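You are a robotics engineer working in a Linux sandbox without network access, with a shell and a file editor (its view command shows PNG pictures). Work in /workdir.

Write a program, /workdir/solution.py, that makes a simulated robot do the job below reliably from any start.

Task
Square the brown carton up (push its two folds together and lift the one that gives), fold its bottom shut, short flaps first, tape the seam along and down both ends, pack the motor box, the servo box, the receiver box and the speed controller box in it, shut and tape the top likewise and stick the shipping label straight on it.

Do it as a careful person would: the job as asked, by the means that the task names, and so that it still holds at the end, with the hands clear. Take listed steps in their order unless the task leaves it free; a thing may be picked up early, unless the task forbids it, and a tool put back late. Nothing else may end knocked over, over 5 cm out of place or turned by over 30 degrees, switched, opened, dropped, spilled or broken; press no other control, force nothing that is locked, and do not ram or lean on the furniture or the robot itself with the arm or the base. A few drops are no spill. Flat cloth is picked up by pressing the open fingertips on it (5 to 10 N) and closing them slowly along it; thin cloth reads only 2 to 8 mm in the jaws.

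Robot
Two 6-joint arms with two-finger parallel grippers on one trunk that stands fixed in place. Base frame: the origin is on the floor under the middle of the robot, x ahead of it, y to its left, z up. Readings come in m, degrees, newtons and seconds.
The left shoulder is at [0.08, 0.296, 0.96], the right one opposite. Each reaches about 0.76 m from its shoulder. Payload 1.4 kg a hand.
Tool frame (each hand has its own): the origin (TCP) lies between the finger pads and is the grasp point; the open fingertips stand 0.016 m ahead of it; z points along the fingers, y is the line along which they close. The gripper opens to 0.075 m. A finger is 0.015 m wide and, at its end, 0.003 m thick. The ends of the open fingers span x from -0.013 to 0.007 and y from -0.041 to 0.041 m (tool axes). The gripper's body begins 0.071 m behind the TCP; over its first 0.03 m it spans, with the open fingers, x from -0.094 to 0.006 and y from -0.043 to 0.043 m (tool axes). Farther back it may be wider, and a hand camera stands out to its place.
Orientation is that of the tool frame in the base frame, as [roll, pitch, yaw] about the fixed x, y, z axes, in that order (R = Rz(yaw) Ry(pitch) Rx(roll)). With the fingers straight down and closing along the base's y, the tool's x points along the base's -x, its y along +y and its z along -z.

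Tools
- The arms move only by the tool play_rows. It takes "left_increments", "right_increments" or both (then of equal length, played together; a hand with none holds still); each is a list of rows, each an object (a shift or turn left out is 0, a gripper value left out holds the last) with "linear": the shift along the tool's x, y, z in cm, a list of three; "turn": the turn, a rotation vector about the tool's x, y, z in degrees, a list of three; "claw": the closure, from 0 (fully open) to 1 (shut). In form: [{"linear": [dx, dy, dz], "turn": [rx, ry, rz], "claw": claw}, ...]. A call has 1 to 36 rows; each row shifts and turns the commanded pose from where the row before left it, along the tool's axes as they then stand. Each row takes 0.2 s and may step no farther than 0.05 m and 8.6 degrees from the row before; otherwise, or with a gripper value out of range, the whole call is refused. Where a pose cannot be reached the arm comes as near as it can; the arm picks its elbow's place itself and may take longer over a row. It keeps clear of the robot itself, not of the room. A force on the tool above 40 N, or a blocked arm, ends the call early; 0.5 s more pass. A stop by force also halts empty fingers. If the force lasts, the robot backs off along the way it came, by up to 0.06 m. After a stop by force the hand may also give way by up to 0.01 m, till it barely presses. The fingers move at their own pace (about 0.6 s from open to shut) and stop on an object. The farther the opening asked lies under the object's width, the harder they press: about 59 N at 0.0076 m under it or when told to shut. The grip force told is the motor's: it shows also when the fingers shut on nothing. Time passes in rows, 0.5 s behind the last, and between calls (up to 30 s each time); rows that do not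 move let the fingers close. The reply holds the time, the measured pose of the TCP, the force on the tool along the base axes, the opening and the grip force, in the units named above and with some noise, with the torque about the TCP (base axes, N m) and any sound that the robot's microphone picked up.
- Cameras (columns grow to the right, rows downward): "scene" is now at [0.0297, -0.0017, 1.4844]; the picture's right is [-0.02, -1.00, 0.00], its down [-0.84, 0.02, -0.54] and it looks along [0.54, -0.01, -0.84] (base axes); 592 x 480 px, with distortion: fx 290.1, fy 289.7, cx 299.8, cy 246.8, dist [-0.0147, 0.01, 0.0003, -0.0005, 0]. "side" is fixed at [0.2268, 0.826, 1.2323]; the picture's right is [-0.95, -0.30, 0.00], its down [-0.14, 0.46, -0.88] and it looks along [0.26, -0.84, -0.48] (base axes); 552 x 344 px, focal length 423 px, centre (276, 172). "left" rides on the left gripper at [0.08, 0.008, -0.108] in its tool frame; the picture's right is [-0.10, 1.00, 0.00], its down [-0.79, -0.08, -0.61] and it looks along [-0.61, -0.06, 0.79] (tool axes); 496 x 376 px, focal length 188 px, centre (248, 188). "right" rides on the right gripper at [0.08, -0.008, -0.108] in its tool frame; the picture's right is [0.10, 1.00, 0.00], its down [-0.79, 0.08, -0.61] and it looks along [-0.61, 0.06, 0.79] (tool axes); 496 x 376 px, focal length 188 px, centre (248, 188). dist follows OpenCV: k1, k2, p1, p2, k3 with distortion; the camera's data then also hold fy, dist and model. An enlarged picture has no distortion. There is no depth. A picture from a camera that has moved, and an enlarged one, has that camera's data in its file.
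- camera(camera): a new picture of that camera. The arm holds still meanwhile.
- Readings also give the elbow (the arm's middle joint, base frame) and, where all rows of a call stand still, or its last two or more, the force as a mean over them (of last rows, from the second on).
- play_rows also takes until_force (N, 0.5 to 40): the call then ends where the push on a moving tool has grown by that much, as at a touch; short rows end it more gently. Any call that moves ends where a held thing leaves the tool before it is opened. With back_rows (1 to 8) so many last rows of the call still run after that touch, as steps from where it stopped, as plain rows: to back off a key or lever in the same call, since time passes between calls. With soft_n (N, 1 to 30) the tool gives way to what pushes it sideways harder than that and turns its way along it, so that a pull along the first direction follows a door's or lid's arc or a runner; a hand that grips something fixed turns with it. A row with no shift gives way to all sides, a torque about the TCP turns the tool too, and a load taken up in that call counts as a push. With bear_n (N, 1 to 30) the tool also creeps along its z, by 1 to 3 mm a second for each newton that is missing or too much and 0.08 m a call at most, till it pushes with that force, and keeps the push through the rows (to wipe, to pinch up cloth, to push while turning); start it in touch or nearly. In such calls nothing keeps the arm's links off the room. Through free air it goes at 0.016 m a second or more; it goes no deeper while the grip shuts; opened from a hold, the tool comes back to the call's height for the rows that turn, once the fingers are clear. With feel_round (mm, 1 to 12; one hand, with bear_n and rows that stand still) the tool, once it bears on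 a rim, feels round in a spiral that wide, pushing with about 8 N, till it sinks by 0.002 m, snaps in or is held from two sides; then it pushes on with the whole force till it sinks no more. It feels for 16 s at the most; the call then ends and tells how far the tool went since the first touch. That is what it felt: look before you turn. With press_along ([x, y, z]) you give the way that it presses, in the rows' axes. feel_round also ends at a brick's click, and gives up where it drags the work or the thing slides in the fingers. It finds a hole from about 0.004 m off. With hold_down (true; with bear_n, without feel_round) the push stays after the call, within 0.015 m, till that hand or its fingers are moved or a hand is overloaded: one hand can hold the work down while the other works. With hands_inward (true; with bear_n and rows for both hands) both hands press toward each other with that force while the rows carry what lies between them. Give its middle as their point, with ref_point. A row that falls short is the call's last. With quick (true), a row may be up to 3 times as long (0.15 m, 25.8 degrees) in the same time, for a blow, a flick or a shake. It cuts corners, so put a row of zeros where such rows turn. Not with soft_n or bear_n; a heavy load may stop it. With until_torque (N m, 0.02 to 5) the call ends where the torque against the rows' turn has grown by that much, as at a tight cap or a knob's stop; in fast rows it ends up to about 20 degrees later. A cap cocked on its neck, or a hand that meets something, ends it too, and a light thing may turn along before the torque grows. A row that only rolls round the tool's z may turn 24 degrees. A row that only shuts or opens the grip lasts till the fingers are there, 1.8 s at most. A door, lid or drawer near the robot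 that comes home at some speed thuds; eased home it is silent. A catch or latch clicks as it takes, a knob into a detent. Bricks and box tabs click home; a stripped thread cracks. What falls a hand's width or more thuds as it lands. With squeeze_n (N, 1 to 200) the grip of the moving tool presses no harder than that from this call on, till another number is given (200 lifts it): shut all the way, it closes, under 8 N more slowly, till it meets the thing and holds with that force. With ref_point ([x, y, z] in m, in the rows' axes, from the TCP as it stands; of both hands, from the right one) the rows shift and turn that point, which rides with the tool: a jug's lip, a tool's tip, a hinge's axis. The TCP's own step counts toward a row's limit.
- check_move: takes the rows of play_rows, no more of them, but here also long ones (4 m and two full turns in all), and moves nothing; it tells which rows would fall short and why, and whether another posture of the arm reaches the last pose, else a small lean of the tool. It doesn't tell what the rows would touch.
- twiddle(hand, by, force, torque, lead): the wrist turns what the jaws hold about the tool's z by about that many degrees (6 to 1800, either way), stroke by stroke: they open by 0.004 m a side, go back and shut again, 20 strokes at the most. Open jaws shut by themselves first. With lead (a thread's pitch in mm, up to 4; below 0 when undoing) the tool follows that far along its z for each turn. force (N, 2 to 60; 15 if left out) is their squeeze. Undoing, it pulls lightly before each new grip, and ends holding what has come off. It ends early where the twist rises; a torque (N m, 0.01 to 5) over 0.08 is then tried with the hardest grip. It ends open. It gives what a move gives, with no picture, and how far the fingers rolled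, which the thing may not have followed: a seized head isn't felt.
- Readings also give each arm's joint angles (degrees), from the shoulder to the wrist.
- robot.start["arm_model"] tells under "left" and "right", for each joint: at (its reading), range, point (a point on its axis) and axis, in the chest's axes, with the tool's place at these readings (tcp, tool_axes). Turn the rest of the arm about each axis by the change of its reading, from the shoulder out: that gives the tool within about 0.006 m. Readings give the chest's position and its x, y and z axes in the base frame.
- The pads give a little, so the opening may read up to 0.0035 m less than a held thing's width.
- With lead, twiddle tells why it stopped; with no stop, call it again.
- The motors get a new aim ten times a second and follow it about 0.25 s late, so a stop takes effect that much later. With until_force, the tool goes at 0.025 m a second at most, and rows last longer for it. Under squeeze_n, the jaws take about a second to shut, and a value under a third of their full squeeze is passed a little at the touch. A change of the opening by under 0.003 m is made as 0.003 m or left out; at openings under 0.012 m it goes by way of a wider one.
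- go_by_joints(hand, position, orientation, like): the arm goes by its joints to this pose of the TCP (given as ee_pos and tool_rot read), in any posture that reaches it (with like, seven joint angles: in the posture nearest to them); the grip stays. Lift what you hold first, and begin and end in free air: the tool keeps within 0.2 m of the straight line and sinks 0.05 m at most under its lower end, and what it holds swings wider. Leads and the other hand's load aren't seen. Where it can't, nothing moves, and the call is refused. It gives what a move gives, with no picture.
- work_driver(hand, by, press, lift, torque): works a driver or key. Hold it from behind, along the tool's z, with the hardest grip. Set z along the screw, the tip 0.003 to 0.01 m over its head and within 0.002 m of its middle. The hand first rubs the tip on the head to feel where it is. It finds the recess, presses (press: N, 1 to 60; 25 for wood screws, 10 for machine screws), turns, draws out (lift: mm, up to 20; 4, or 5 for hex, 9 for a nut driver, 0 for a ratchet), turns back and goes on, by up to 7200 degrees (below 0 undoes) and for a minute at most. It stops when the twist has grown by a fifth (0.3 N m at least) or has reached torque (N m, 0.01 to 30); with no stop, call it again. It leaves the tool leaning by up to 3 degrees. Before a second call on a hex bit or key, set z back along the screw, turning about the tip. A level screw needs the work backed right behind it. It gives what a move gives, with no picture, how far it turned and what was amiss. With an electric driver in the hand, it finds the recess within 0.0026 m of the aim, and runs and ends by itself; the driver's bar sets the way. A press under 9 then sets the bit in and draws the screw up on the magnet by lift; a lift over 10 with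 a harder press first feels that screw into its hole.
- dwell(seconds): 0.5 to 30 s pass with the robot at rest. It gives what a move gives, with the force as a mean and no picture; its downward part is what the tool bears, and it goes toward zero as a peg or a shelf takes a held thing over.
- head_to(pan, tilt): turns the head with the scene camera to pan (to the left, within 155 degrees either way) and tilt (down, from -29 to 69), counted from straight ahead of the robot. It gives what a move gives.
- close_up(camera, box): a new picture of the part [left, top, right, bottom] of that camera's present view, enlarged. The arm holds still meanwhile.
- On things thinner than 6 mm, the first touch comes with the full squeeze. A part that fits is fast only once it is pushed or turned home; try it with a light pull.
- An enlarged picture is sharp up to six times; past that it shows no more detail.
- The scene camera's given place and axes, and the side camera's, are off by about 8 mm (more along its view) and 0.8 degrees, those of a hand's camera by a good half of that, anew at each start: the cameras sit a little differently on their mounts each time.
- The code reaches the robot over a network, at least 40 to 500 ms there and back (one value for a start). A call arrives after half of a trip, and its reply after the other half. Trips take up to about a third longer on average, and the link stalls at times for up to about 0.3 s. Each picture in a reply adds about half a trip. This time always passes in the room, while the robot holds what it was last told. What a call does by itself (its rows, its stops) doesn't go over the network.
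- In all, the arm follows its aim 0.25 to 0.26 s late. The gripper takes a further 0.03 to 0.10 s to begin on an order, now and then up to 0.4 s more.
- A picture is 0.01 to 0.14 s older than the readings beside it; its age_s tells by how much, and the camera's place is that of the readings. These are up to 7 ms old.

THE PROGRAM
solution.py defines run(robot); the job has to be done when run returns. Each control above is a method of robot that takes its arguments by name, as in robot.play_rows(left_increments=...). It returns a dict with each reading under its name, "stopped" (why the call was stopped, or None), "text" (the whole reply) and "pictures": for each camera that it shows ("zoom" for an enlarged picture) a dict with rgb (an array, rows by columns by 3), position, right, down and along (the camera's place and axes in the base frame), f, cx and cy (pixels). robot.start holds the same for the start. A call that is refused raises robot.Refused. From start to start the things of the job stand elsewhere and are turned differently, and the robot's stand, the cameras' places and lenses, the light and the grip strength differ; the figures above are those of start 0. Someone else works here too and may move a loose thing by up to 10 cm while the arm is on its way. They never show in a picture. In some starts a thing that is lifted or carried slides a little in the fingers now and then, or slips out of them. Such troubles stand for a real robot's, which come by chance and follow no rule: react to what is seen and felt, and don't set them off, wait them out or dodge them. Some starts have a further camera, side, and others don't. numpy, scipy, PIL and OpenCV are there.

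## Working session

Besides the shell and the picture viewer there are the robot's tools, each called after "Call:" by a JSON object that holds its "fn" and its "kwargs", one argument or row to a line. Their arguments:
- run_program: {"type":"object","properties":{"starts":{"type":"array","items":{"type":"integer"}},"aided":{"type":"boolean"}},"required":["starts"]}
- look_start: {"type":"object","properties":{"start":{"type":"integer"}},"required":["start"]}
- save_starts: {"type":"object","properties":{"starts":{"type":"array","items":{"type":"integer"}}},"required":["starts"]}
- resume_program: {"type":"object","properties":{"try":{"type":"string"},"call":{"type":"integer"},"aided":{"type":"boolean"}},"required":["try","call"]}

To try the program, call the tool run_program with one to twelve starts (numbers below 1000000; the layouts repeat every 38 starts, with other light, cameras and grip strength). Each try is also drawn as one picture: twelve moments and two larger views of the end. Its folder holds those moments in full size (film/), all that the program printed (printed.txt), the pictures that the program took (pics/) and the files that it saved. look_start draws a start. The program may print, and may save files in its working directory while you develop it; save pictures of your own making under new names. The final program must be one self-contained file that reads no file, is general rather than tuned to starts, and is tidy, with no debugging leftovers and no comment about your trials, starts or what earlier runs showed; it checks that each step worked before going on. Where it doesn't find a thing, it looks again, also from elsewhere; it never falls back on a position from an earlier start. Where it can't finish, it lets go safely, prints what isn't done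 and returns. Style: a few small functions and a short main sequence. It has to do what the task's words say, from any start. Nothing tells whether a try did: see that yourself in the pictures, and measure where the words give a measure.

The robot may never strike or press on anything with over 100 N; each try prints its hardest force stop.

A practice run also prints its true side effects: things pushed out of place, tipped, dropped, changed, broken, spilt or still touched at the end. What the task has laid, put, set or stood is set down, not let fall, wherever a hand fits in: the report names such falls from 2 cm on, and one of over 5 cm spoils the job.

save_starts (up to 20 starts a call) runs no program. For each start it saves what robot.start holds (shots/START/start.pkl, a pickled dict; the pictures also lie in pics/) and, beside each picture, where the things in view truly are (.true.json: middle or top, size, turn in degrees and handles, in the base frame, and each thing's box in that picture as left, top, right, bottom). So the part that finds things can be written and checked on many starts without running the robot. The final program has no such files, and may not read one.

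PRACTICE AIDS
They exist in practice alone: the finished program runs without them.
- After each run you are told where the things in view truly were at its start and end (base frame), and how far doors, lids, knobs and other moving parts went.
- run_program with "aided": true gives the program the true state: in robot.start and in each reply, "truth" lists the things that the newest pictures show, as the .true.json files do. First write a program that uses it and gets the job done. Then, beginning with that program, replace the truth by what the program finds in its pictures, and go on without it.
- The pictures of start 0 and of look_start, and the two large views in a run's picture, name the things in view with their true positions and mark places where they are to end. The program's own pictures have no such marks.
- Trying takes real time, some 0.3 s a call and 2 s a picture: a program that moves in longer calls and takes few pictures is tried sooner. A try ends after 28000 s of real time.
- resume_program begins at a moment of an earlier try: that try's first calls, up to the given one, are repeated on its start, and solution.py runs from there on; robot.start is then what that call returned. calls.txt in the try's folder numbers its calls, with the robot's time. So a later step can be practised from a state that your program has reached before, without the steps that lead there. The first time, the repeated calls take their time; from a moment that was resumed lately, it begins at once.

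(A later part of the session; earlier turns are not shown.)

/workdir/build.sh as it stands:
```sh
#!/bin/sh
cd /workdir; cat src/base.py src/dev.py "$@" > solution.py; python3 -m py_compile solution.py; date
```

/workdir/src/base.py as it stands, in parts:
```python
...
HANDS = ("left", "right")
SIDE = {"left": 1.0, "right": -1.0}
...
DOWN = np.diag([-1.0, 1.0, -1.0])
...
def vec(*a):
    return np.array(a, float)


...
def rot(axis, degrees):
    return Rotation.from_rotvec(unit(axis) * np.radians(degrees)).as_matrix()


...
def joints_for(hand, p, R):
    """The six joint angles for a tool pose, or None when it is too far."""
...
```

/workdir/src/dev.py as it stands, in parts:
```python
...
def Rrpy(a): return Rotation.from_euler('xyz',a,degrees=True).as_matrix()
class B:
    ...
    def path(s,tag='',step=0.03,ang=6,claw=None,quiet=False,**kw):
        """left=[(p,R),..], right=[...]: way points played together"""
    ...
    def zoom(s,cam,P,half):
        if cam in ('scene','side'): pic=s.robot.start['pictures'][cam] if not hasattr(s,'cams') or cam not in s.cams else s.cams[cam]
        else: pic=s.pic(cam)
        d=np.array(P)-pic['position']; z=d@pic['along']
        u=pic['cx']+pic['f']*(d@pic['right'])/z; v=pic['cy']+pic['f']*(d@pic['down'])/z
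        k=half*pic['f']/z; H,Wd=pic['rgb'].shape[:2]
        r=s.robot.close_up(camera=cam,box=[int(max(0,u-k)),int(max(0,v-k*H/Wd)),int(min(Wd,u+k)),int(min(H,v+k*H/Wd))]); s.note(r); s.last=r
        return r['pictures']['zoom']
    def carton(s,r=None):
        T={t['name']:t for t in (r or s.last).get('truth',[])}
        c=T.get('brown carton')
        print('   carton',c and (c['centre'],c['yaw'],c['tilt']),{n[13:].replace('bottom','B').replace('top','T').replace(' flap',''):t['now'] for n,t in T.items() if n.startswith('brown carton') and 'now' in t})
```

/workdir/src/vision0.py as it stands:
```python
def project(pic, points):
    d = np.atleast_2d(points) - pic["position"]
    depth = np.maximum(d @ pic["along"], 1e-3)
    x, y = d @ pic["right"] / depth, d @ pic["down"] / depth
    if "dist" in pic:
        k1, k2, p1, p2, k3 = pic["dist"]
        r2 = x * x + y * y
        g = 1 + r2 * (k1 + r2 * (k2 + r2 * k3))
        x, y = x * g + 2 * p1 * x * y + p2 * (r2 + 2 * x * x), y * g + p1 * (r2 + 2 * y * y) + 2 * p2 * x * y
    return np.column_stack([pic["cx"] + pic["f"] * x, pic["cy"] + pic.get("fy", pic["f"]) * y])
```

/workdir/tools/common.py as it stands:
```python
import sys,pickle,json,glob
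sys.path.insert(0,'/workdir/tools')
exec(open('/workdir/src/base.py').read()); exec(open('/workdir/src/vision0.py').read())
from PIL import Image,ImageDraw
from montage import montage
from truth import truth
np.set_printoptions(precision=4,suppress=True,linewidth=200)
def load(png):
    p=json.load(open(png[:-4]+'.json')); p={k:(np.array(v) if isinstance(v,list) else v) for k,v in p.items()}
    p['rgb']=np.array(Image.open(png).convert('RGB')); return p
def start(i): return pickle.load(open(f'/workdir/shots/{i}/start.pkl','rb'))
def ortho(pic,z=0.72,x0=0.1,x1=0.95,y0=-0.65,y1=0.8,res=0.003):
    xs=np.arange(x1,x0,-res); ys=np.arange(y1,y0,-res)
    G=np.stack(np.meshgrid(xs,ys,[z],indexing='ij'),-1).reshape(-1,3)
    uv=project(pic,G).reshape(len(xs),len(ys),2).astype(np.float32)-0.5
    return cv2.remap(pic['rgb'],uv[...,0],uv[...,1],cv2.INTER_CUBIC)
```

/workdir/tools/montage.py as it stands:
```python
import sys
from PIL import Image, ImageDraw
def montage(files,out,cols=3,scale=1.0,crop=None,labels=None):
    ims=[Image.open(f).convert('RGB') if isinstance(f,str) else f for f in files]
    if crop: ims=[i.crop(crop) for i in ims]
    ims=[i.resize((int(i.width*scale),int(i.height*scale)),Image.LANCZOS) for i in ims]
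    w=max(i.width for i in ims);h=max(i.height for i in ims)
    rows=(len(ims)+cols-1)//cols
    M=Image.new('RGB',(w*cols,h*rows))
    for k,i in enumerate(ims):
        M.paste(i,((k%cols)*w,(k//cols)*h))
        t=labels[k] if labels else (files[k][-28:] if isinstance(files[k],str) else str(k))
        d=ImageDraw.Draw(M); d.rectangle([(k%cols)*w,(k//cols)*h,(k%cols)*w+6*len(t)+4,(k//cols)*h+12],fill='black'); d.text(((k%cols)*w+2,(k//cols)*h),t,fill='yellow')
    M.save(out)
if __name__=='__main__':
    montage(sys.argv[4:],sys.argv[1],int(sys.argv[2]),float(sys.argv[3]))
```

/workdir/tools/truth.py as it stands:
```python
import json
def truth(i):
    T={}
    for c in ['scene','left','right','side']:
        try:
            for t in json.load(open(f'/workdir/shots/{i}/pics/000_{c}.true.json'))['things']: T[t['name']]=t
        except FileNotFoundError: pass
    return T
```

View /workdir/v/a.png

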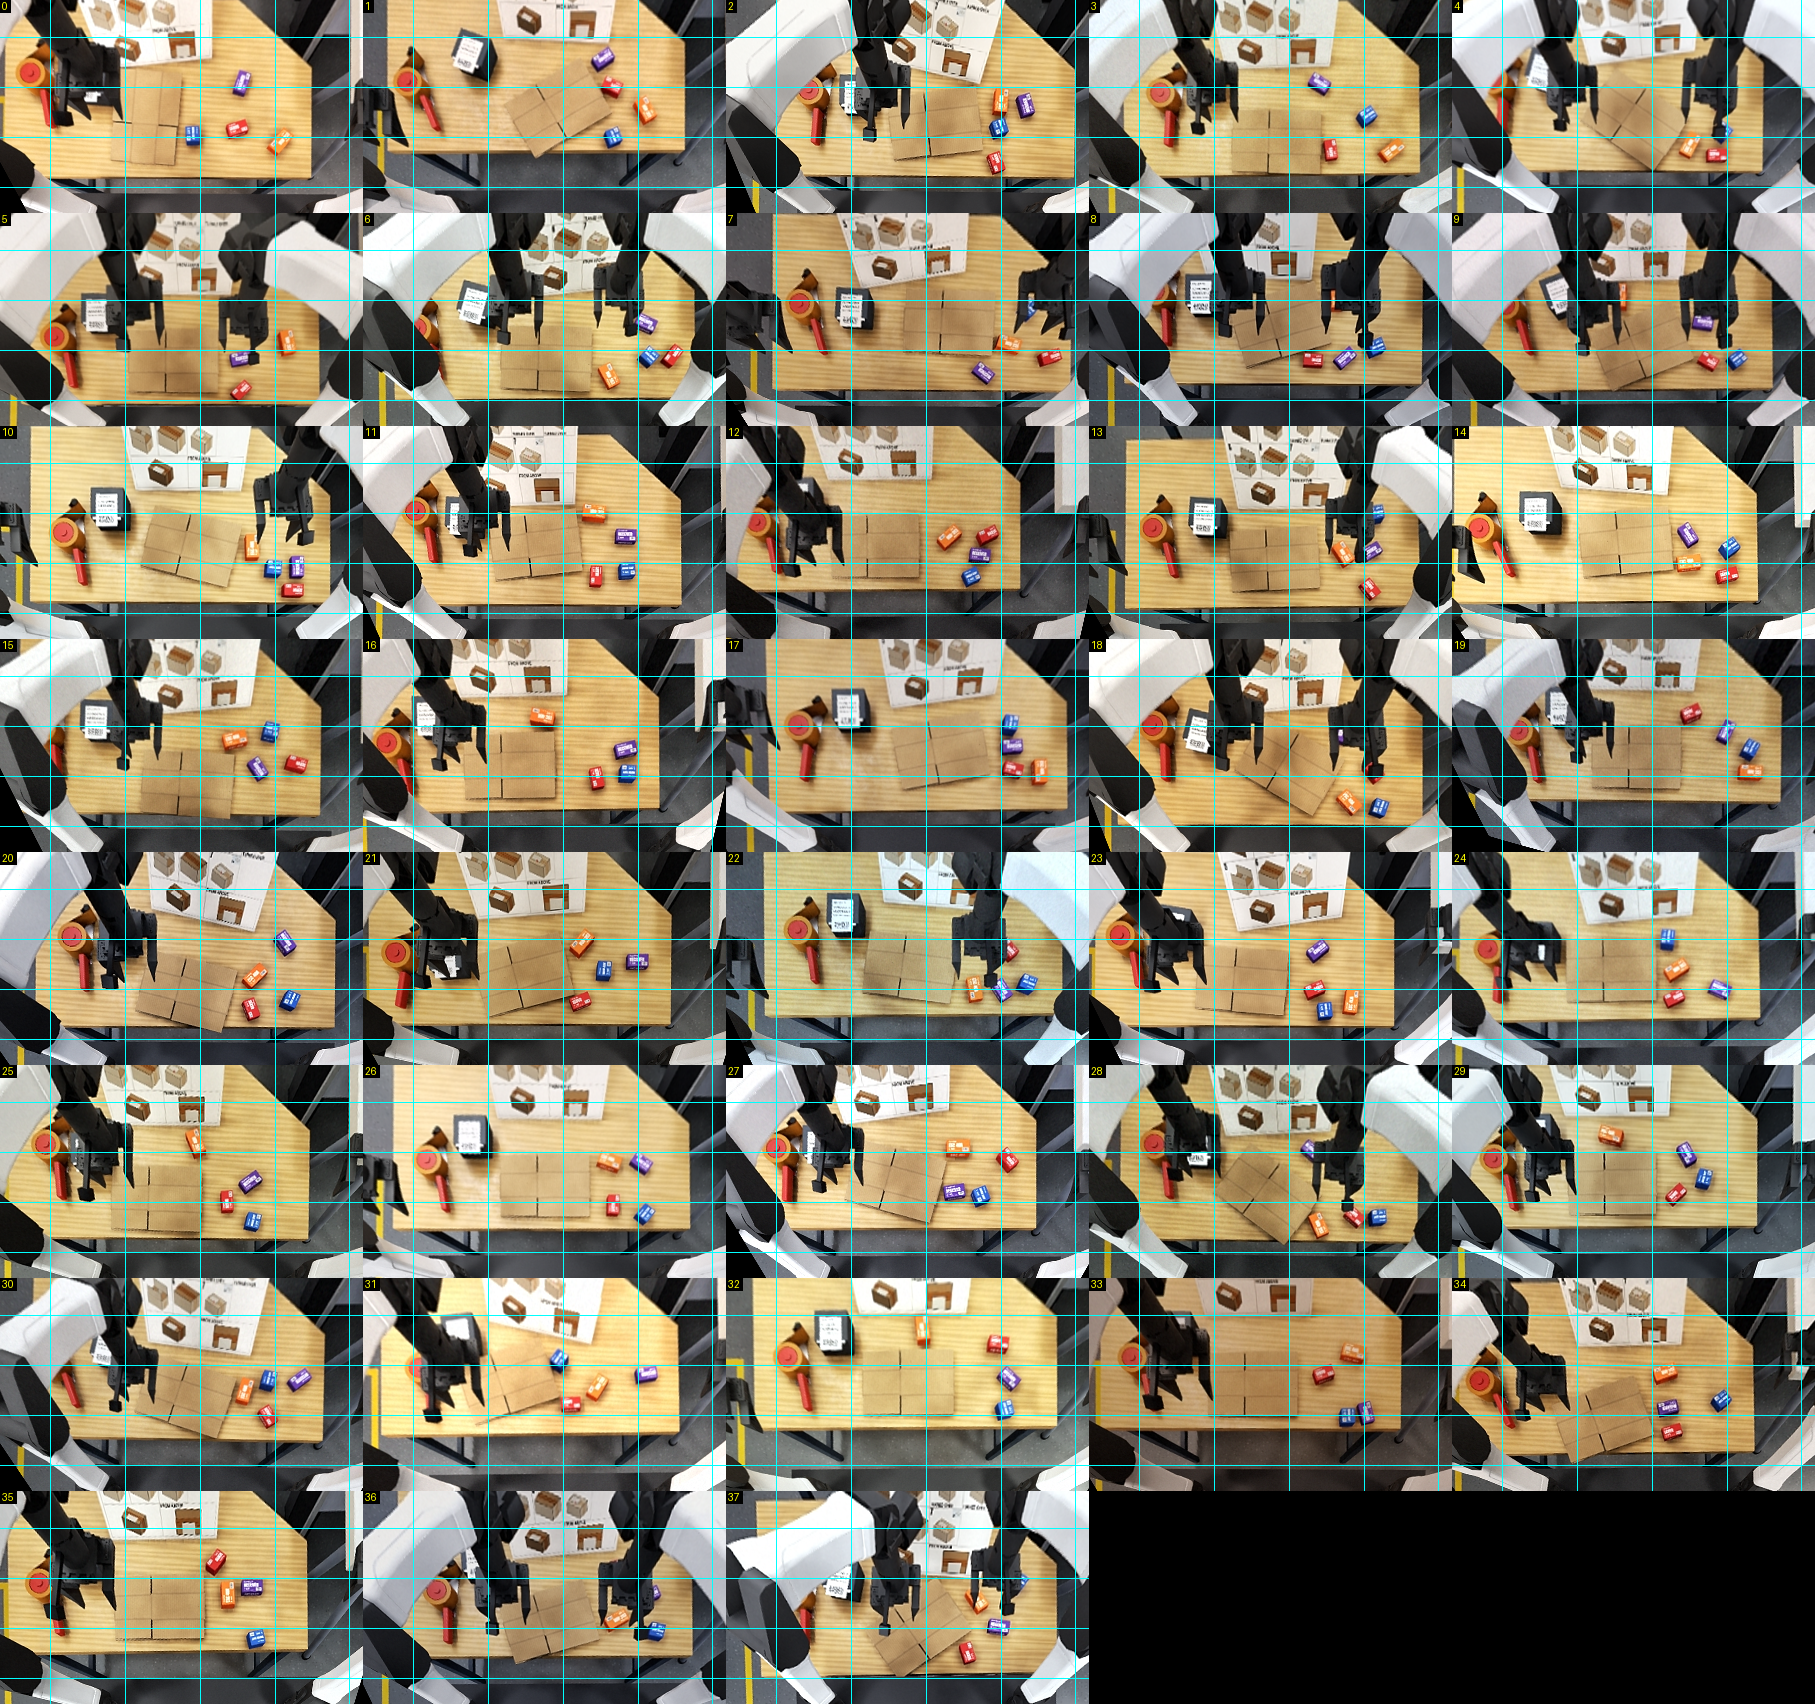

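```bash
cd /workdir; python3 - <<'E'
exec(open('tools/common.py').read())
T=truth(15)
for n in T:
    if 'flap' not in n: print(T[n])
E
cat > exp/e2.py <<'E'
def tip(p,R): return (np.array(p,float)-0.016*R[:,2]+0.003*R[:,0],R)
def run(robot):
    b=B(robot)
    I=b.T['brown carton inside']; a=rot(Z,I['yaw'])@X; bb=np.cross(Z,a)
    C=vec(*I['top'][:2],0.72)+0.045*bb
    RL=rot(Z,-15)@rot(X,-50)@DOWN; RR=rot(Z,0)@rot(Y,-15)@rot(X,45)@DOWN
    fl=C-0.105*a-0.02*bb; hr=C+0.105*a-0.02*bb
    def see(c='side'):
        b.zoom(c,C+0.05*a+0.05*Z,0.28); b.carton()
    b.path('over',left=[tip(fl-0.015*a+0.08*Z,RL),tip(fl-0.015*a+0.02*Z,RL)],right=[tip(hr+0.17*a+0.08*Z,RR),tip(hr+0.17*a+0.02*Z,RR)],claw=1)
    b.path('down',left=[tip(fl-0.015*a+0.001*Z,RL)],right=[tip(hr+0.17*a+0.001*Z,RR)],step=0.005)
    b.path('in',left=[tip(fl+0.001*Z,RL)],right=[tip(hr+0.145*a+0.001*Z,RR)],step=0.005)
    see()
    def arc(t,r=0.13): return tip(hr+r*(np.cos(np.radians(t))*a+np.sin(np.radians(t))*Z),RR)
    b.path('lift',right=[arc(3,0.138),arc(8,0.134),arc(15)],step=0.004)
    see()
    b.path('arc',right=[arc(t) for t in range(20,61,5)],step=0.012)
    see()
    b.path('arc',right=[arc(t) for t in range(65,91,5)],step=0.012)
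    see()
    b.path('back',right=[arc(t) for t in range(85,39,-5)],step=0.012)
    see('scene')
    b.path('arc',right=[arc(t) for t in range(45,116,5)],step=0.012)
    see()
    b.path('back',right=[arc(t) for t in range(110,44,-5)],step=0.012)
    see('scene')
    robot.dwell(seconds=10)
    see('scene')
E
./build.sh exp/e2.py
```

```text
{'name': 'brown carton', 'centre': [0.373, 0.127, 0.722], 'size': [0.21, 0.101, 0.004], 'yaw': -94.0, 'tilt': 0, 'foot_top_z': [0.72, 0.723], 'box': [212, 250, 314, 298]}
{'name': 'motor box', 'centre': [0.569, -0.27, 0.739], 'size': [0.056, 0.052, 0.038], 'yaw': -101.0, 'tilt': 0, 'foot_top_z': [0.72, 0.758], 'box': [282, 141, 311, 164]}
{'name': 'brown carton inside', 'top': [0.328, 0.13, 0.798], 'size': [0.198, 0.138], 'yaw': -94.0}
{'name': 'servo box', 'centre': [0.447, -0.374, 0.735], 'size': [0.075, 0.045, 0.03], 'yaw': 75.0, 'tilt': 0, 'foot_top_z': [0.72, 0.75], 'box': [340, 140, 371, 162]}
{'name': 'receiver box', 'centre': [0.429, -0.224, 0.732], 'size': [0.08, 0.048, 0.024], 'yaw': 34.0, 'tilt': 0, 'foot_top_z': [0.72, 0.744], 'box': [318, 165, 354, 182]}
{'name': 'speed controller box', 'centre': [0.54, -0.132, 0.734], 'size': [0.09, 0.05, 0.028], 'yaw': -75.0, 'tilt': 0, 'foot_top_z': [0.72, 0.748], 'box': [260, 162, 292, 190]}
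{'name': 'shipping label', 'centre': [0.555, 0.377, 0.795], 'size': [0.076, 0.114, 0.0], 'yaw': -91.0, 'tilt': 0, 'foot_top_z': [0.794, 0.796], 'box': [41, 235, 128, 284]}
{'name': 'brown carton left wall', 'centre': [0.375, 0.157, 0.728], 'moves': 'turns', 'axis': [-1.0, 0.06, 0.0], 'pivot': [0.37, 0.082, 0.729], 'now': 2.0, 'shut_open': [90.0, 0.0], 'box': [214, 232, 309, 295]}
{'name': 'brown carton back wall', 'centre': [0.364, -0.022, 0.731], 'moves': 'turns', 'axis': [-1.0, 0.06, 0.0], 'pivot': [0.357, -0.127, 0.729], 'now': 178.0, 'shut_open': [90.0, 0.0], 'box': [266, 190, 366, 250]}
{'name': 'brown carton right wall', 'centre': [0.362, -0.053, 0.724], 'moves': 'turns', 'axis': [-1.0, 0.06, 0.0], 'pivot': [0.366, 0.022, 0.723], 'now': 2.0, 'shut_open': [90.0, 0.0]}
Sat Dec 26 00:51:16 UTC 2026
```

Call:
{"fn": "run_program", "kwargs": {
  "starts": [15],
  "aided": true
}}

```text
start 15: the program ran to its end; ended at 40 s after 18 calls; force stops 0; side effects: spares carton left is still touched; spares label is still touched; picture: runs/007_start15/film.png
truly, at the start (base frame, m): brown carton middle [0.373, 0.127, 0.722], turned -94.0 degrees; motor box middle [0.569, -0.27, 0.739], turned -101.0 degrees; brown carton inside top [0.328, 0.13, 0.798], turned -94.0 degrees; servo box middle [0.447, -0.374, 0.735], turned 75.0 degrees; receiver box middle [0.429, -0.224, 0.732], turned 34.0 degrees; speed controller box middle [0.54, -0.132, 0.734], turned -75.0 degrees; shipping label middle [0.555, 0.377, 0.795], turned -91.0 degrees; brown carton left wall middle [0.375, 0.157, 0.728], turned to 2.0 degrees (shut 90.0, open 0.0); brown carton left bottom flap middle [0.29, 0.162, 0.728], turned to 0.0 degrees (shut 90.0, open 0.0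); brown carton front bottom flap middle [0.284, 0.133, 0.722], turned to 0.0 degrees (shut 90.0, open 0.0); brown carton left top flap middle [0.46, 0.152, 0.728], turned to 0.0 degrees (shut 90.0, open 0.0); brown carton front top flap middle [0.462, 0.122, 0.722], turned to 0.0 degrees (shut 90.0, open 0.0); brown carton back wall middle [0.364, -0.022, 0.731], turned to 178.0 degrees (shut 90.0, open 0.0); brown carton back bottom flap middle [0.275, -0.017, 0.731], turned to 0.0 degrees (shut 90.0, open 0.0); brown carton back top flap middle [0.452, -0.028, 0.731], turned to 0.0 degrees (shut 90.0, open 0.0); brown carton right wall middle [0.362, -0.053, 0.724], turned to 2.0 degrees (shut 90.0, open 0.0)
truly, at the end (base frame, m): brown carton middle [0.377, 0.137, 0.722], turned -95.0 degrees; motor box middle [0.569, -0.27, 0.739], turned -101.0 degrees; brown carton inside top [0.332, 0.142, 0.798], turned -95.0 degrees; servo box middle [0.447, -0.374, 0.735], turned 75.0 degrees; receiver box middle [0.429, -0.224, 0.732], turned 34.0 degrees; speed controller box middle [0.54, -0.132, 0.734], turned -75.0 degrees; shipping label middle [0.556, 0.376, 0.803], turned -91.0 degrees; brown carton left wall middle [0.38, 0.167, 0.728], turned to 2.0 degrees (shut 90.0, open 0.0); brown carton left bottom flap middle [0.295, 0.176, 0.728], turned to 0.0 degrees (shut 90.0, open 0.0); brown carton right wall middle [0.359, -0.042, 0.724], turned to 2.0 degrees (shut 90.0, open 0.0); brown carton back wall middle [0.362, -0.012, 0.731], turned to 178.0 degrees (shut 90.0, open 0.0); brown carton right bottom flap middle [0.275, -0.034, 0.724], turned to -0.0 degrees (shut 90.0, open 0.0); brown carton back bottom flap middle [0.274, -0.003, 0.731], turned to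 0.0 degrees (shut 90.0, open 0.0); brown carton front bottom flap middle [0.288, 0.146, 0.722], turned to 0.0 degrees (shut 90.0, open 0.0); brown carton left top flap middle [0.464, 0.159, 0.728], turned to 0.0 degrees (shut 90.0, open 0.0); brown carton right top flap middle [0.444, -0.05, 0.724], turned to -0.0 degrees (shut 90.0, open 0.0)
truly, parts that move: brown carton left wall turns from 90 (shut) to 0 (open) degrees: 2 at the start, 2 to 2 on the way, 2 at the end; brown carton left bottom flap turns from 90 (shut) to 0 (open) degrees: 0 at the start, 0 to 0 on the way, 0 at the end; brown carton front bottom flap turns from 90 (shut) to 0 (open) degrees: 0 at the start, 0 to 0 on the way, 0 at the end; brown carton left top flap turns from 90 (shut) to 0 (open) degrees: 0 at the start, 0 to 0 on the way, 0 at the end; brown carton front top flap turns from 90 (shut) to 0 (open) degrees: 0 at the start, 0 to 0 on the way, 0 at the end; brown carton back wall turns from 90 (shut) to 0 (open) degrees: 178 at the start, 178 to 178 on the way, 178 at the end; brown carton back bottom flap turns from 90 (shut) to 0 (open) degrees: 0 at the start, 0 to 0 on the way, 0 at the end; brown carton back top flap turns from 90 (shut) to 0 (open) degrees: 0 at the start, 0 to 0 on the way, 0 at the end
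F [0.2, -0.5, -2.5] gap 0.0 
   carton ([0.376, 0.138, 0.722], -95.0, 0) {'right wall': 2.0, 'left wall': 2.0, 'right B': -0.0, 'left B': 0.0, 'back wall': 178.0, 'back B': 0.0, 'front B': 0.0, 'left T': 0.0, 'right T': -0.0}
    ['the left forearm leant on something, up to 29 N', 'hardest press of base, trunk or arm so far: 34 N']
arc r t=13.8 at [ 0.334  -0.0518  0.8412] err [-1.3  0.8 -1.5] rot [-0.2 -0.   0.2] F [-0.9, 0.4, -2.2] gap 0.0 
   carton ([0.376, 0.138, 0.722], -95.0, 0) {'left wall': 2.0, 'left B': 0.0, 'right wall': 2.0, 'back wall': 178.0, 'right B': -0.0, 'front B': 0.0, 'back B': 0.0, 'left T': 0.0, 'front T': 0.0}
    ['the left forearm leant on something, up to 28 N', 'hardest press of base, trunk or arm so far: 34 N']
arc r t=16.4 at [0.3395 0.012  0.8588] err [-0.3 -0.2 -1.4] rot [-0.2 -0.   0.2] F [-2.9, -1.8, 0.5] gap 0.0 
   carton ([0.376, 0.138, 0.722], -95.0, 0) {'left wall': 2.0, 'left B': 0.0, 'back wall': 178.0, 'front B': 0.0, 'left T': 0.0, 'back B': 0.0, 'right wall': 2.0, 'right B': -0.0, 'front T': 0.0}
    ['the left forearm leant on something, up to 27 N', 'hardest press of base, trunk or arm so far: 34 N']
back r t=19.7 at [ 0.333  -0.0882  0.8138] err [ 0.2 -1.1  0.1] rot [-0.4  0.2 -0.1] F [-0.2, 0.8, 2.5] gap 0.0 
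   carton ([0.376, 0.138, 0.722], -95.0, 0) {'left wall': 2.0, 'right wall': 2.0, 'left B': 0.0, 'back wall': 178.0, 'right B': -0.0, 'back B': 0.0, 'front B': 0.0, 'left T': 0.0, 'right T': -0.0}
    ['the left forearm leant on something, up to 27 N', 'hardest press of base, trunk or arm so far: 34 N']
arc r t=24.0 at [0.3416 0.0668 0.8485] err [-2.  -0.2  0.5] rot [-0.3  0.1  0.2] F [-3.0, -3.7, 0.3] gap 0.0 
   carton ([0.376, 0.138, 0.722], -95.0, 0) {'left wall': 2.0, 'left B': 0.0, 'front B': 0.0, 'left T': 0.0, 'back wall': 178.0, 'back B': 0.0, 'front T': 0.0, 'right wall': 2.0, 'right B': -0.0}
    ['the left forearm leant on something, up to 27 N', 'hardest press of base, trunk or arm so far: 34 N']
back r t=28.1 at [ 0.3335 -0.0792  0.8226] err [0.1 0.3 0.5] rot [-0.4  0.1 -0.1] F [1.0, 0.9, 1.7] gap 0.0 
   carton ([0.377, 0.138, 0.722], -95.0, 0) {'left wall': 2.0, 'left B': 0.0, 'right wall': 2.0, 'back wall': 178.0, 'right B': -0.0, 'back B': 0.0, 'front B': 0.0, 'left T': 0.0, 'right T': -0.0}
   carton ([0.377, 0.137, 0.722], -95.0, 0) {'left wall': 2.0, 'left B': 0.0, 'right wall': 2.0, 'back wall': 178.0, 'right B': -0.0, 'back B': 0.0, 'front B': 0.0, 'left T': 0.0, 'right T': -0.0}
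```

```bash
cd /workdir; cat > tools/show.sh <<'E'
#!/bin/bash
# show.sh cols scale [first] [count] : montage of the newest run's own pictures
cd /workdir; R=${RUN:-$(ls -d runs/* | sort | tail -1)}
python3 tools/montage.py v/b.png $1 $2 $(ls $R/pics/*.png | grep -v '/000_' | tail -n +${3:-1} | head -${4:-100})
E
chmod +x tools/show.sh; head -14 runs/007_start15/printed.txt | cut -c1-200; tools/show.sh 3 1 1 3
```

```text
    ['the left forearm leant on something, up to 6 N']
over l t=3.5 at [0.362  0.2612 0.751 ] err [0.4 0.6 0.7] rot [ 0.3  0.  -0.2] F [-4.8, -1.9, 5.5] gap 0.0 
over r t=3.5 at [ 0.3277 -0.1591  0.7504] err [-0.2 -1.7  0.2] rot [-0.5  0.1 -0. ] F [-3.7, 0.6, 3.5] gap 0.0 
    ['the left forearm leant on something, up to 34 N', 'hardest press of base, trunk or arm so far: 34 N']
down l t=5.2 at [0.3596 0.2608 0.7471] err [-2.   0.2 15.8] rot [ 0.   1.3 -0.2] F [-11.2, -4.2, 23.1] gap 0.0 
down r t=5.2 at [ 0.3274 -0.1574  0.7325] err [-0.5 -0.   1.3] rot [-0.4  0.1  0.1] F [-1.0, -0.6, 3.8] gap 0.0 
    ['the left forearm leant on something, up to 33 N', 'hardest press of base, trunk or arm so far: 34 N']
in l t=7.0 at [0.3658 0.253  0.741 ] err [5.3 7.4 9.7] rot [ 0.4 -0.7  0.8] F [-8.4, 7.4, 19.7] gap 0.0 
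in r t=7.0 at [ 0.3292 -0.1342  0.7316] err [-0.5 -1.8  0.4] rot [-0.4  0.2 -0. ] F [0.3, -4.2, 3.0] gap 0.0 
   carton ([0.374, 0.13, 0.722], -94.0, 0) {'right wall': 2.0, 'left wall': 2.0, 'right B': -0.0, 'left B': 0.0, 'back wall': 178.0, 'back B': 0.0, 'left T': 0.0, 'right T': -0.0, 'front B': 0.0}
    ['the left forearm leant on something, up to 30 N', 'hardest press of base, trunk or arm so far: 34 N']
lift r t=10.7 at [ 0.3308 -0.1134  0.7632] err [-0.2 -0.3 -0.6] rot [-0.2 -0.   0.1] F [0.2, -0.5, -2.5] gap 0.0 
   carton ([0.376, 0.138, 0.722], -95.0, 0) {'right wall': 2.0, 'left wall': 2.0, 'right B': -0.0, 'left B': 0.0, 'back wall': 178.0, 'back B': 0.0, 'front B': 0.0, 'left T': 0.0, 'right T': -0.0}
    ['the left forearm leant on something, up to 29 N', 'hardest press of base, trunk or arm so far: 34 N']
```

View /workdir/v/b.png

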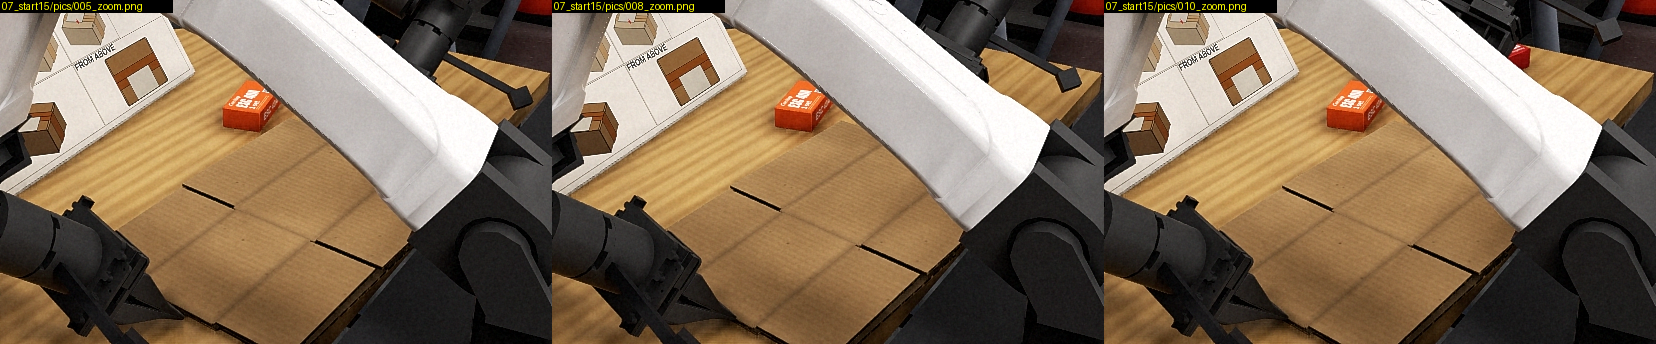

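```bash
cd /workdir; cat > src/body.py <<'E'


def arm_balls(hand, p, R, gap=0.0):
    """The hand, wrist and forearm as balls (x, y, z, radius); None if the pose is out of reach."""
    q = joints_for(hand, p, R)
    if q is None:
        return None
    s = SIDE[hand]
    plane = rot(Z, -s * q[0])
    link = plane @ rot(Y, q[1] + q[2] + q[3] - 90)
    wrist = p + R @ vec(-0.044, 0, -0.1663)
    elbow = vec(0.06, 0.3 * s, 0.96) + plane @ (0.02 * X + rot(Y, q[1]) @ (0.264 * Z))
    knuckle = wrist - 0.074 * link[:, 0]
    fore = plane @ rot(Y, q[1] + q[2] - 90)
    local = [(-0.003, y * (gap / 2 + 0.002), 0.010, 0.006) for y in (-1, 1)]
    local += [(x, y * (gap / 2 + 0.003), z, 0.010) for y in (-1, 1)
              for x, z in ((-0.005, -0.008), (-0.004, -0.03), (-0.024, -0.03), (-0.004, -0.055), (-0.03, -0.055), (-0.052, -0.055))]
    local += [(x, y, -0.086, 0.017) for x in (-0.011, -0.044, -0.077) for y in (-0.028, 0, 0.028)]
    local += [(-0.044, 0, z, 0.033) for z in (-0.115, -0.14, -0.166)]
    local += [(0.02, 0, -0.125, 0.008), (0.05, 0, -0.122, 0.008), (0.088, 0, -0.118, 0.02)]
    local = np.array(local)
    balls = [np.column_stack([p + local[:, :3] @ R.T, local[:, 3]])]
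    balls.append([np.r_[wrist + link @ c, r] for c, r in (((0, 0, 0.062), 0.038), ((-0.04, 0, 0.045), 0.035), ((-0.074, 0, 0), 0.045))])
    balls.append([np.r_[knuckle - fore @ (t * X), 0.04] for t in (0.05, 0.1, 0.15, 0.2)] + [np.r_[elbow, 0.05]])
    return np.vstack(balls)
E
echo "exec(open('/workdir/src/body.py').read())
def Rrpy(a): return Rotation.from_euler('xyz',a,degrees=True).as_matrix()
def draw_balls(im,pic,Bs,col=(0,255,0)):
    uv=project(pic,Bs[:,:3]); z=(Bs[:,:3]-pic['position'])@pic['along']
    for (u,v),r,zz in zip(uv,Bs[:,3],z):
        if zz>0.03: cv2.circle(im,(int(u),int(v)),int(r*pic['f']/zz),col,1,cv2.LINE_AA)
" >> tools/common.py
python3 - <<'E'
exec(open('tools/common.py').read())
ims=[]
for i,c in [(2,'side'),(4,'side'),(5,'side'),(6,'side'),(6,'scene'),(0,'side')]:
    s=start(i); p=dict(s['pictures'][c]); im=cv2.resize(p['rgb'],None,fx=1.2,fy=1.2)
    for k in ('f','fy','cx','cy'):
        if k in p: p[k]*=1.2
    for h in HANDS: draw_balls(im,p,arm_balls(h,vec(*s[h+'_ee_pos']),Rrpy(s[h+'_tool_rot']),0.075))
    ims.append(Image.fromarray(im[:420]))
for f,pos,R,g in [('runs/005_start19/pics/039_zoom.png',vec(0.4,-0.1,0.86),DOWN,0.075),('runs/006_start19/pics/017_zoom.png',vec(0.4482,-0.0807,0.8163),rot(Z,25)@rot(X,45)@DOWN,0),('runs/006_start19/pics/005_zoom.png',vec(0.4464,-0.1515,0.7508),rot(Z,25)@rot(X,45)@DOWN,0)]:
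    p=load(f); im=p['rgb'].copy(); draw_balls(im,p,arm_balls('right',pos,R,g)); ims.append(Image.fromarray(im[:420]))
montage(ims,'v/a.png',3,1)
E
```

```text
(no output)
```

View /workdir/v/a.png

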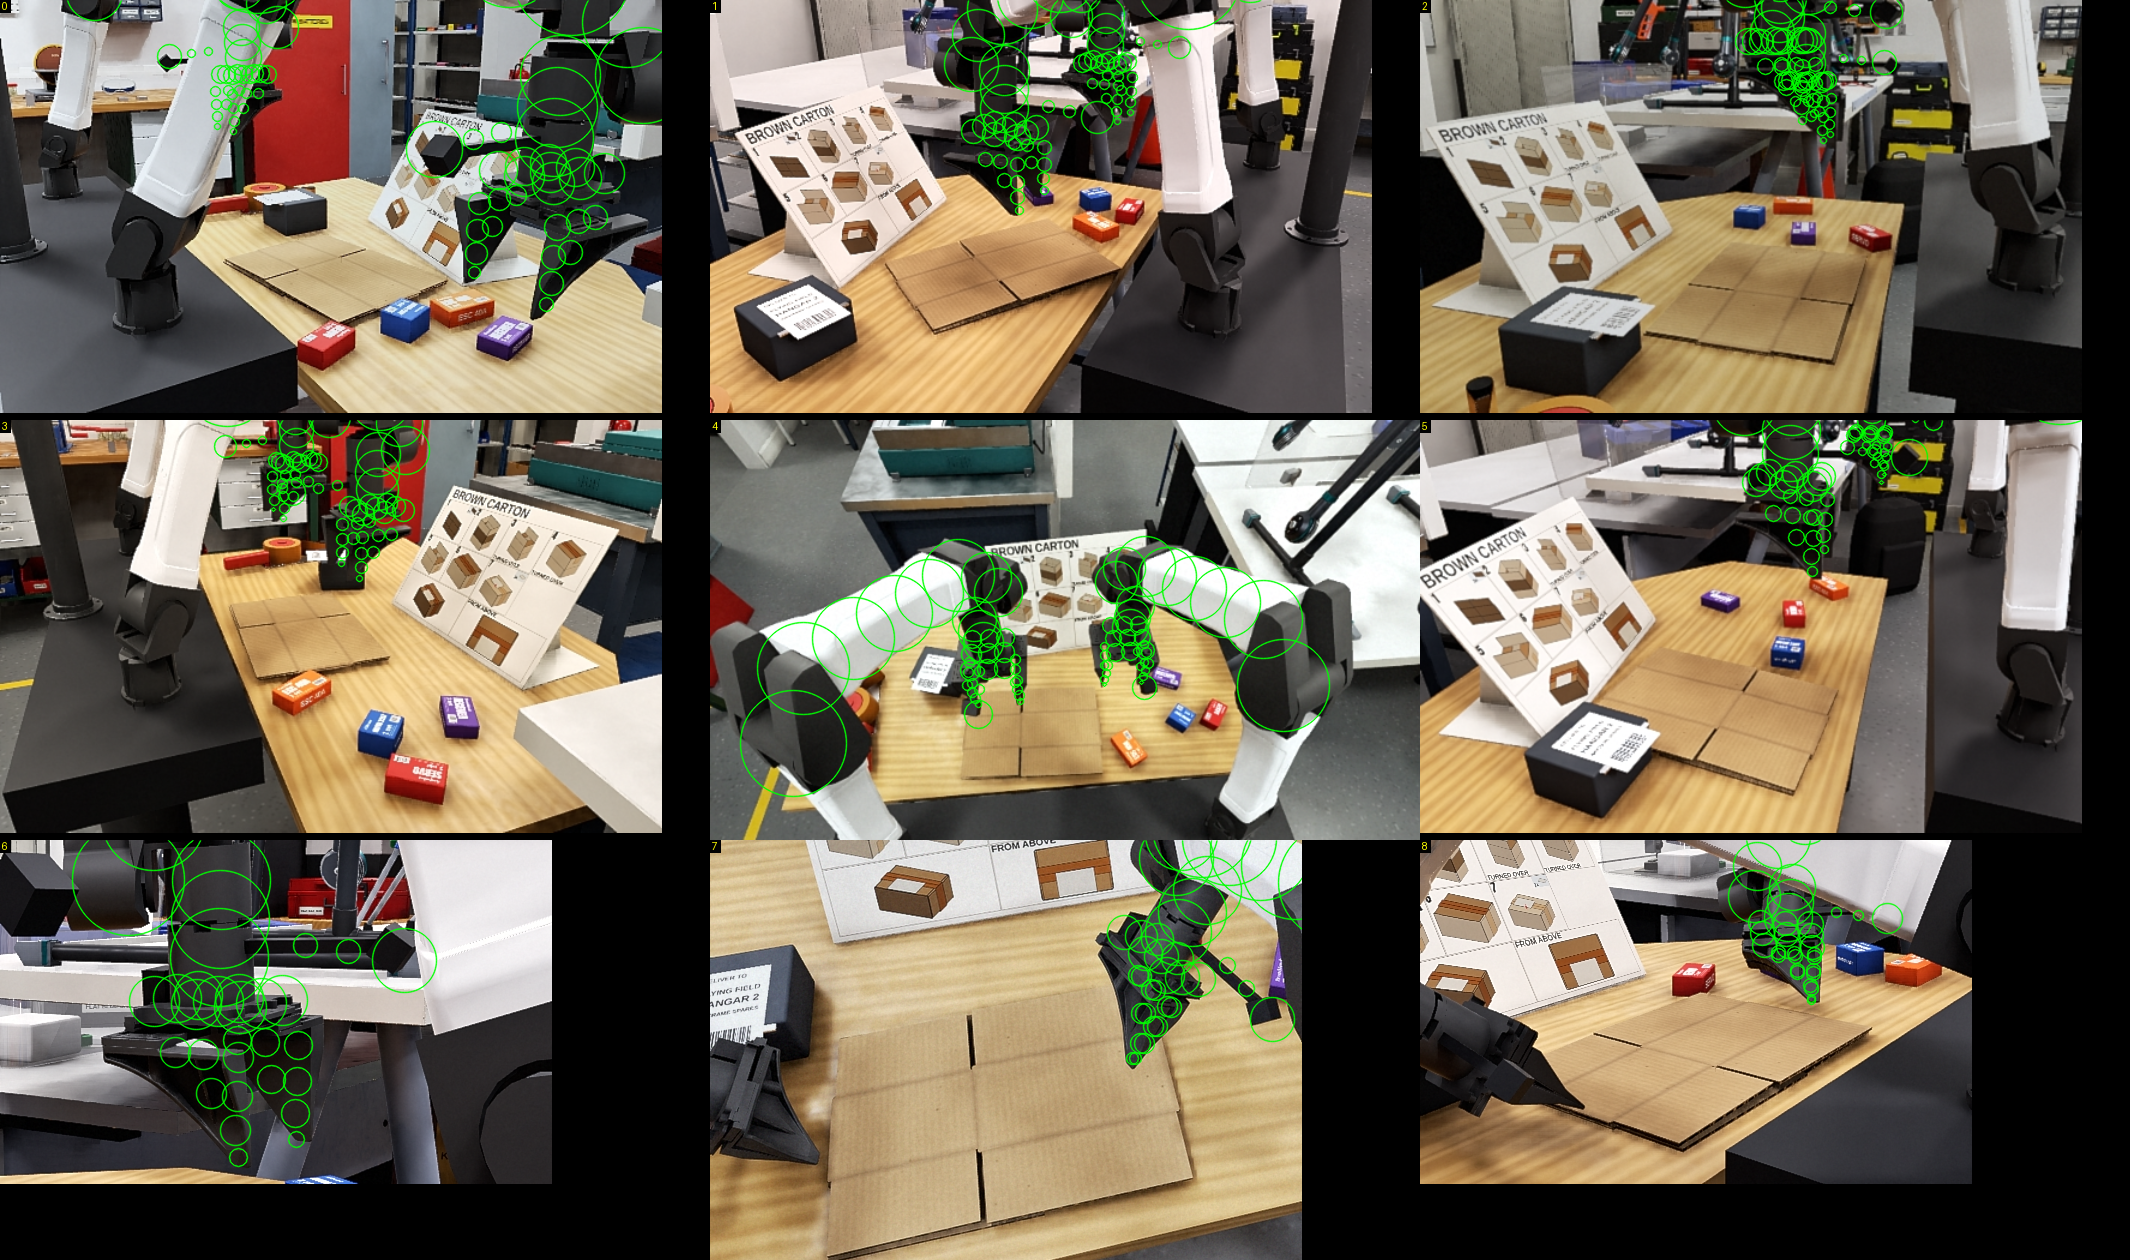

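```bash
cd /workdir; cat >> src/body.py <<'E'


def clearance(balls, blocks):
    """Least distance from any ball to any block (middle, axes, half sizes)."""
    least = 1.0
    for middle, axes, half in blocks:
        out = np.abs((balls[:, :3] - middle) @ axes) - half
        d = np.linalg.norm(np.maximum(out, 0), axis=1) + np.minimum(out.max(axis=1), 0)
        least = min(least, (d - balls[:, 3]).min())
    return least
E
sed -i 's#src/base.py src/dev.py#src/base.py src/body.py src/vision0.py src/dev.py#' build.sh
python3 - <<'E'
exec(open('tools/common.py').read())
def tip(p,R): return (np.array(p,float)-0.016*R[:,2]+0.003*R[:,0],R)
F=[(vec(0.58,0.377,0.757),np.eye(3),vec(0.075,0.06,0.04))]
for t,f,yw in [(50,0,-15),(35,0,0),(35,20,0),(40,25,0),(45,30,0),(40,20,20)]:
    R=rot(Z,yw)@rot(Y,-f)@rot(X,-t)@DOWN
    p,_=tip(vec(0.36,0.232,0.721),R)
    Bs=arm_balls('left',p,R)
    print(t,f,yw,clearance(Bs,F),(Bs[2:,2]-Bs[2:,3]).min(),joints_for('left',p,R))
# platform
s=start(1);p=s['pictures']['scene']
def ray(p,u,v,z):
    d=p['along']+p['right']*(u-p['cx'])/p['f']+p['down']*(v-p['cy'])/p['f']; return p['position']+d*(z-p['position'][2])/d[2]
for z in (0.85,0.87,0.89): print(ray(p,135,306,z),ray(p,472,306,z))
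E
sed -i 's#RL=rot(Z,-15)@rot(X,-50)@DOWN#RL=rot(Y,-25)@rot(X,-40)@DOWN#' exp/e2.py; ./build.sh exp/e2.py
```

```text
50 0 -15 -0.017889467619586222 0.72412876930312 [ -8.5185  59.0906  93.7519  52.5915  45.3793 -34.0998]
35 0 0 0.04280968746904259 0.7289389197538827 [ -6.12    43.8977 114.6593  25.7123  55.2283  -7.4573]
35 20 0 0.0824296843086764 0.7285411108042454 [ -7.2489  34.4189 135.6253  -4.9956  52.8184  -8.5587]
40 25 0 0.08681034333646122 0.7267600753316299 [-10.0273  36.1713 137.7736 -10.5379  46.4222 -12.5815]
45 30 0 0.09026315975306382 0.7248598211496117 [-12.664   38.7325 138.7484 -14.7125  39.8777 -17.225 ]
40 20 20 0.11187642238318642 0.727148283415417 [ -8.8134  34.1202 147.8618 -29.9186  54.5674  12.929 ]
[0.162 0.425 0.85 ] [ 0.1643 -0.4429  0.85  ]
[0.1575 0.4114 0.87  ] [ 0.1598 -0.4287  0.87  ]
[0.153  0.3978 0.89  ] [ 0.1552 -0.4146  0.89  ]
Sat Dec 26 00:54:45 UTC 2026
```

Call:
{"fn": "run_program", "kwargs": {
  "starts": [15],
  "aided": true
}}

```text
start 15: the program ran to its end; ended at 39 s after 18 calls; force stops 3, the hardest at 48 N; side effects: none; picture: runs/008_start15/film.png
truly, at the start (base frame, m): brown carton middle [0.373, 0.127, 0.722], turned -94.0 degrees; motor box middle [0.569, -0.27, 0.739], turned -101.0 degrees; brown carton inside top [0.328, 0.13, 0.798], turned -94.0 degrees; servo box middle [0.447, -0.374, 0.735], turned 75.0 degrees; receiver box middle [0.429, -0.224, 0.732], turned 34.0 degrees; speed controller box middle [0.54, -0.132, 0.734], turned -75.0 degrees; shipping label middle [0.555, 0.377, 0.795], turned -91.0 degrees; brown carton left wall middle [0.375, 0.157, 0.728], turned to 2.0 degrees (shut 90.0, open 0.0); brown carton left bottom flap middle [0.29,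 0.162, 0.728], turned to 0.0 degrees (shut 90.0, open 0.0); brown carton front bottom flap middle [0.284, 0.133, 0.722], turned to 0.0 degrees (shut 90.0, open 0.0); brown carton left top flap middle [0.46, 0.152, 0.728], turned to 0.0 degrees (shut 90.0, open 0.0); brown carton front top flap middle [0.462, 0.122, 0.722], turned to 0.0 degrees (shut 90.0, open 0.0); brown carton back wall middle [0.364, -0.022, 0.731], turned to 178.0 degrees (shut 90.0, open 0.0); brown carton back bottom flap middle [0.275, -0.017, 0.731], turned to 0.0 degrees (shut 90.0, open 0.0); brown carton back top flap middle [0.452, -0.028, 0.731], turned to 0.0 degrees (shut 90.0, open 0.0); brown carton right wall middle [0.362, -0.053, 0.724], turned to 2.0 degrees (shut 90.0, open 0.0)
truly, at the end (base frame, m): brown carton middle [0.37, 0.116, 0.722], turned -97.0 degrees; motor box middle [0.569, -0.27, 0.739], turned -101.0 degrees; brown carton inside top [0.325, 0.121, 0.798], turned -97.0 degrees; servo box middle [0.447, -0.374, 0.735], turned 75.0 degrees; receiver box middle [0.429, -0.224, 0.732], turned 34.0 degrees; speed controller box middle [0.54, -0.132, 0.734], turned -75.0 degrees; shipping label middle [0.555, 0.377, 0.795], turned -91.0 degrees; brown carton right wall middle [0.354, -0.019, 0.792], turned to 66.7 degrees (shut 90.0, open 0.0); brown carton right bottom flap middle [0.27, -0.009, 0.792], turned to -0.0 degrees (shut 90.0, open 0.0); brown carton left wall middle [0.378, 0.193, 0.793], turned to 66.7 degrees (shut 90.0, open 0.0); brown carton left bottom flap middle [0.294, 0.203, 0.793], turned to 0.1 degrees (shut 90.0, open 0.0); brown carton right top flap middle [0.438, -0.029, 0.792], turned to -0.0 degrees (shut 90.0, open 0.0); brown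 carton back wall middle [0.363, 0.057, 0.863], turned to 113.3 degrees (shut 90.0, open 0.0); brown carton left top flap middle [0.463, 0.183, 0.793], turned to 0.0 degrees (shut 90.0, open 0.0); brown carton back bottom flap middle [0.275, 0.068, 0.863], turned to 0.0 degrees (shut 90.0, open 0.0); brown carton front bottom flap middle [0.281, 0.126, 0.722], turned to 0.2 degrees (shut 90.0, open 0.0)
truly, parts that move: brown carton left wall turns from 90 (shut) to 0 (open) degrees: 2 at the start, 2 to 126.7 on the way, 66.7 at the end; brown carton left bottom flap turns from 90 (shut) to 0 (open) degrees: 0 at the start, 0 to 0.1 on the way, 0.1 at the end; brown carton front bottom flap turns from 90 (shut) to 0 (open) degrees: 0 at the start, 0 to 0.2 on the way, 0.2 at the end; brown carton left top flap turns from 90 (shut) to 0 (open) degrees: 0 at the start, 0 to 0 on the way, 0 at the end; brown carton front top flap turns from 90 (shut) to 0 (open) degrees: 0 at the start, 0 to 0 on the way, 0 at the end; brown carton back wall turns from 90 (shut) to 0 (open) degrees: 178 at the start, 53.3 to 178 on the way, 113.3 at the end; brown carton back bottom flap turns from 90 (shut) to 0 (open) degrees: 0 at the start, 0 to 0 on the way, 0 at the end; brown carton back top flap turns from 90 (shut) to 0 (open) degrees: 0 at the start, 0 to 0 on the way, 0 at the end
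.8, 11.6] gap 0.0 
   carton ([0.373, 0.144, 0.723], -94.0, 1) {'left wall': 33.6, 'right wall': 33.6, 'left B': 0.0, 'right B': -0.0, 'back wall': 146.4, 'front B': 0.1, 'back B': 0.0, 'left T': 0.0, 'right T': -0.0}
    ['stops so far: 2, the hardest at 48 N', 'stopped in row 3 (right hand): the force on the tool passed its limit at 47 N (the readings are from after the stop); the commanded pose is now the measured one']
arc r t=15.9 at [ 0.3269 -0.0959  0.8154] err [ -12.9 -108.1  -44.8] rot [-13.8   2.1  -3.1] F [0.2, -3.4, 3.4] gap 0.0 stopped in row 3 (right hand): the force on the tool passed its limit at 47 N (the readings are from after the stop); the commanded pose is now the measured one
   carton ([0.372, 0.144, 0.724], -95.0, 1) {'left wall': 32.3, 'right wall': 32.3, 'left B': 0.0, 'right B': -0.0, 'back wall': 147.7, 'front B': 0.2, 'back B': 0.0, 'left T': 0.0, 'right T': -0.0}
    ['stops so far: 3, the hardest at 48 N', 'stopped in row 6 (right hand): the force on the tool passed its limit at 48 N (the readings are from after the stop); the commanded pose is now the measured one']
back r t=18.3 at [ 0.3227 -0.0861  0.8225] err [-10.1   1.    8.8] rot [-16.6   3.   -3.4] F [0.2, -3.9, 1.1] gap 0.0 stopped in row 6 (right hand): the force on the tool passed its limit at 48 N (the readings are from after the stop); the commanded pose is now the measured one
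   carton ([0.372, 0.149, 0.724], -96.0, 1) {'left wall': 35.7, 'right wall': 35.7, 'left B': 0.0, 'right B': -0.0, 'back wall': 144.3, 'front B': 0.2, 'back B': 0.0, 'left T': 0.0, 'right T': -0.0}
    ['stops so far: 3, the hardest at 48 N']
arc r t=23.1 at [0.3409 0.0745 0.8621] err [-2.7  7.5 14.1] rot [3.2 0.5 1.1] F [-6.9, -9.3, 3.6] gap 0.0 
   carton ([0.369, 0.114, 0.733], -96.0, 6) {'left wall': 126.7, 'right wall': 126.7, 'left B': 0.1, 'right B': -0.0, 'back wall': 53.3, 'right T': -0.0, 'back B': 0.0, 'left T': 0.0, 'front B': 0.2}
    ['stops so far: 3, the hardest at 48 N']
back r t=27.2 at [ 0.3383 -0.0666  0.83  ] err [ 4.9 12.9  7.9] rot [ 3.7 -0.7  0.2] F [-0.3, 0.8, 3.9] gap 0.0 
   carton ([0.37, 0.116, 0.722], -97.0, 0) {'right wall': 66.7, 'right B': -0.0, 'left wall': 66.7, 'left B': 0.1, 'right T': -0.0, 'back wall': 113.3, 'left T': 0.0, 'back B': 0.0, 'front B': 0.2}
   carton ([0.37, 0.116, 0.722], -97.0, 0) {'right wall': 66.7, 'right B': -0.0, 'left wall': 66.7, 'left B': 0.1, 'right T': -0.0, 'back wall': 113.3, 'left T': 0.0, 'back B': 0.0, 'front B': 0.2}
```

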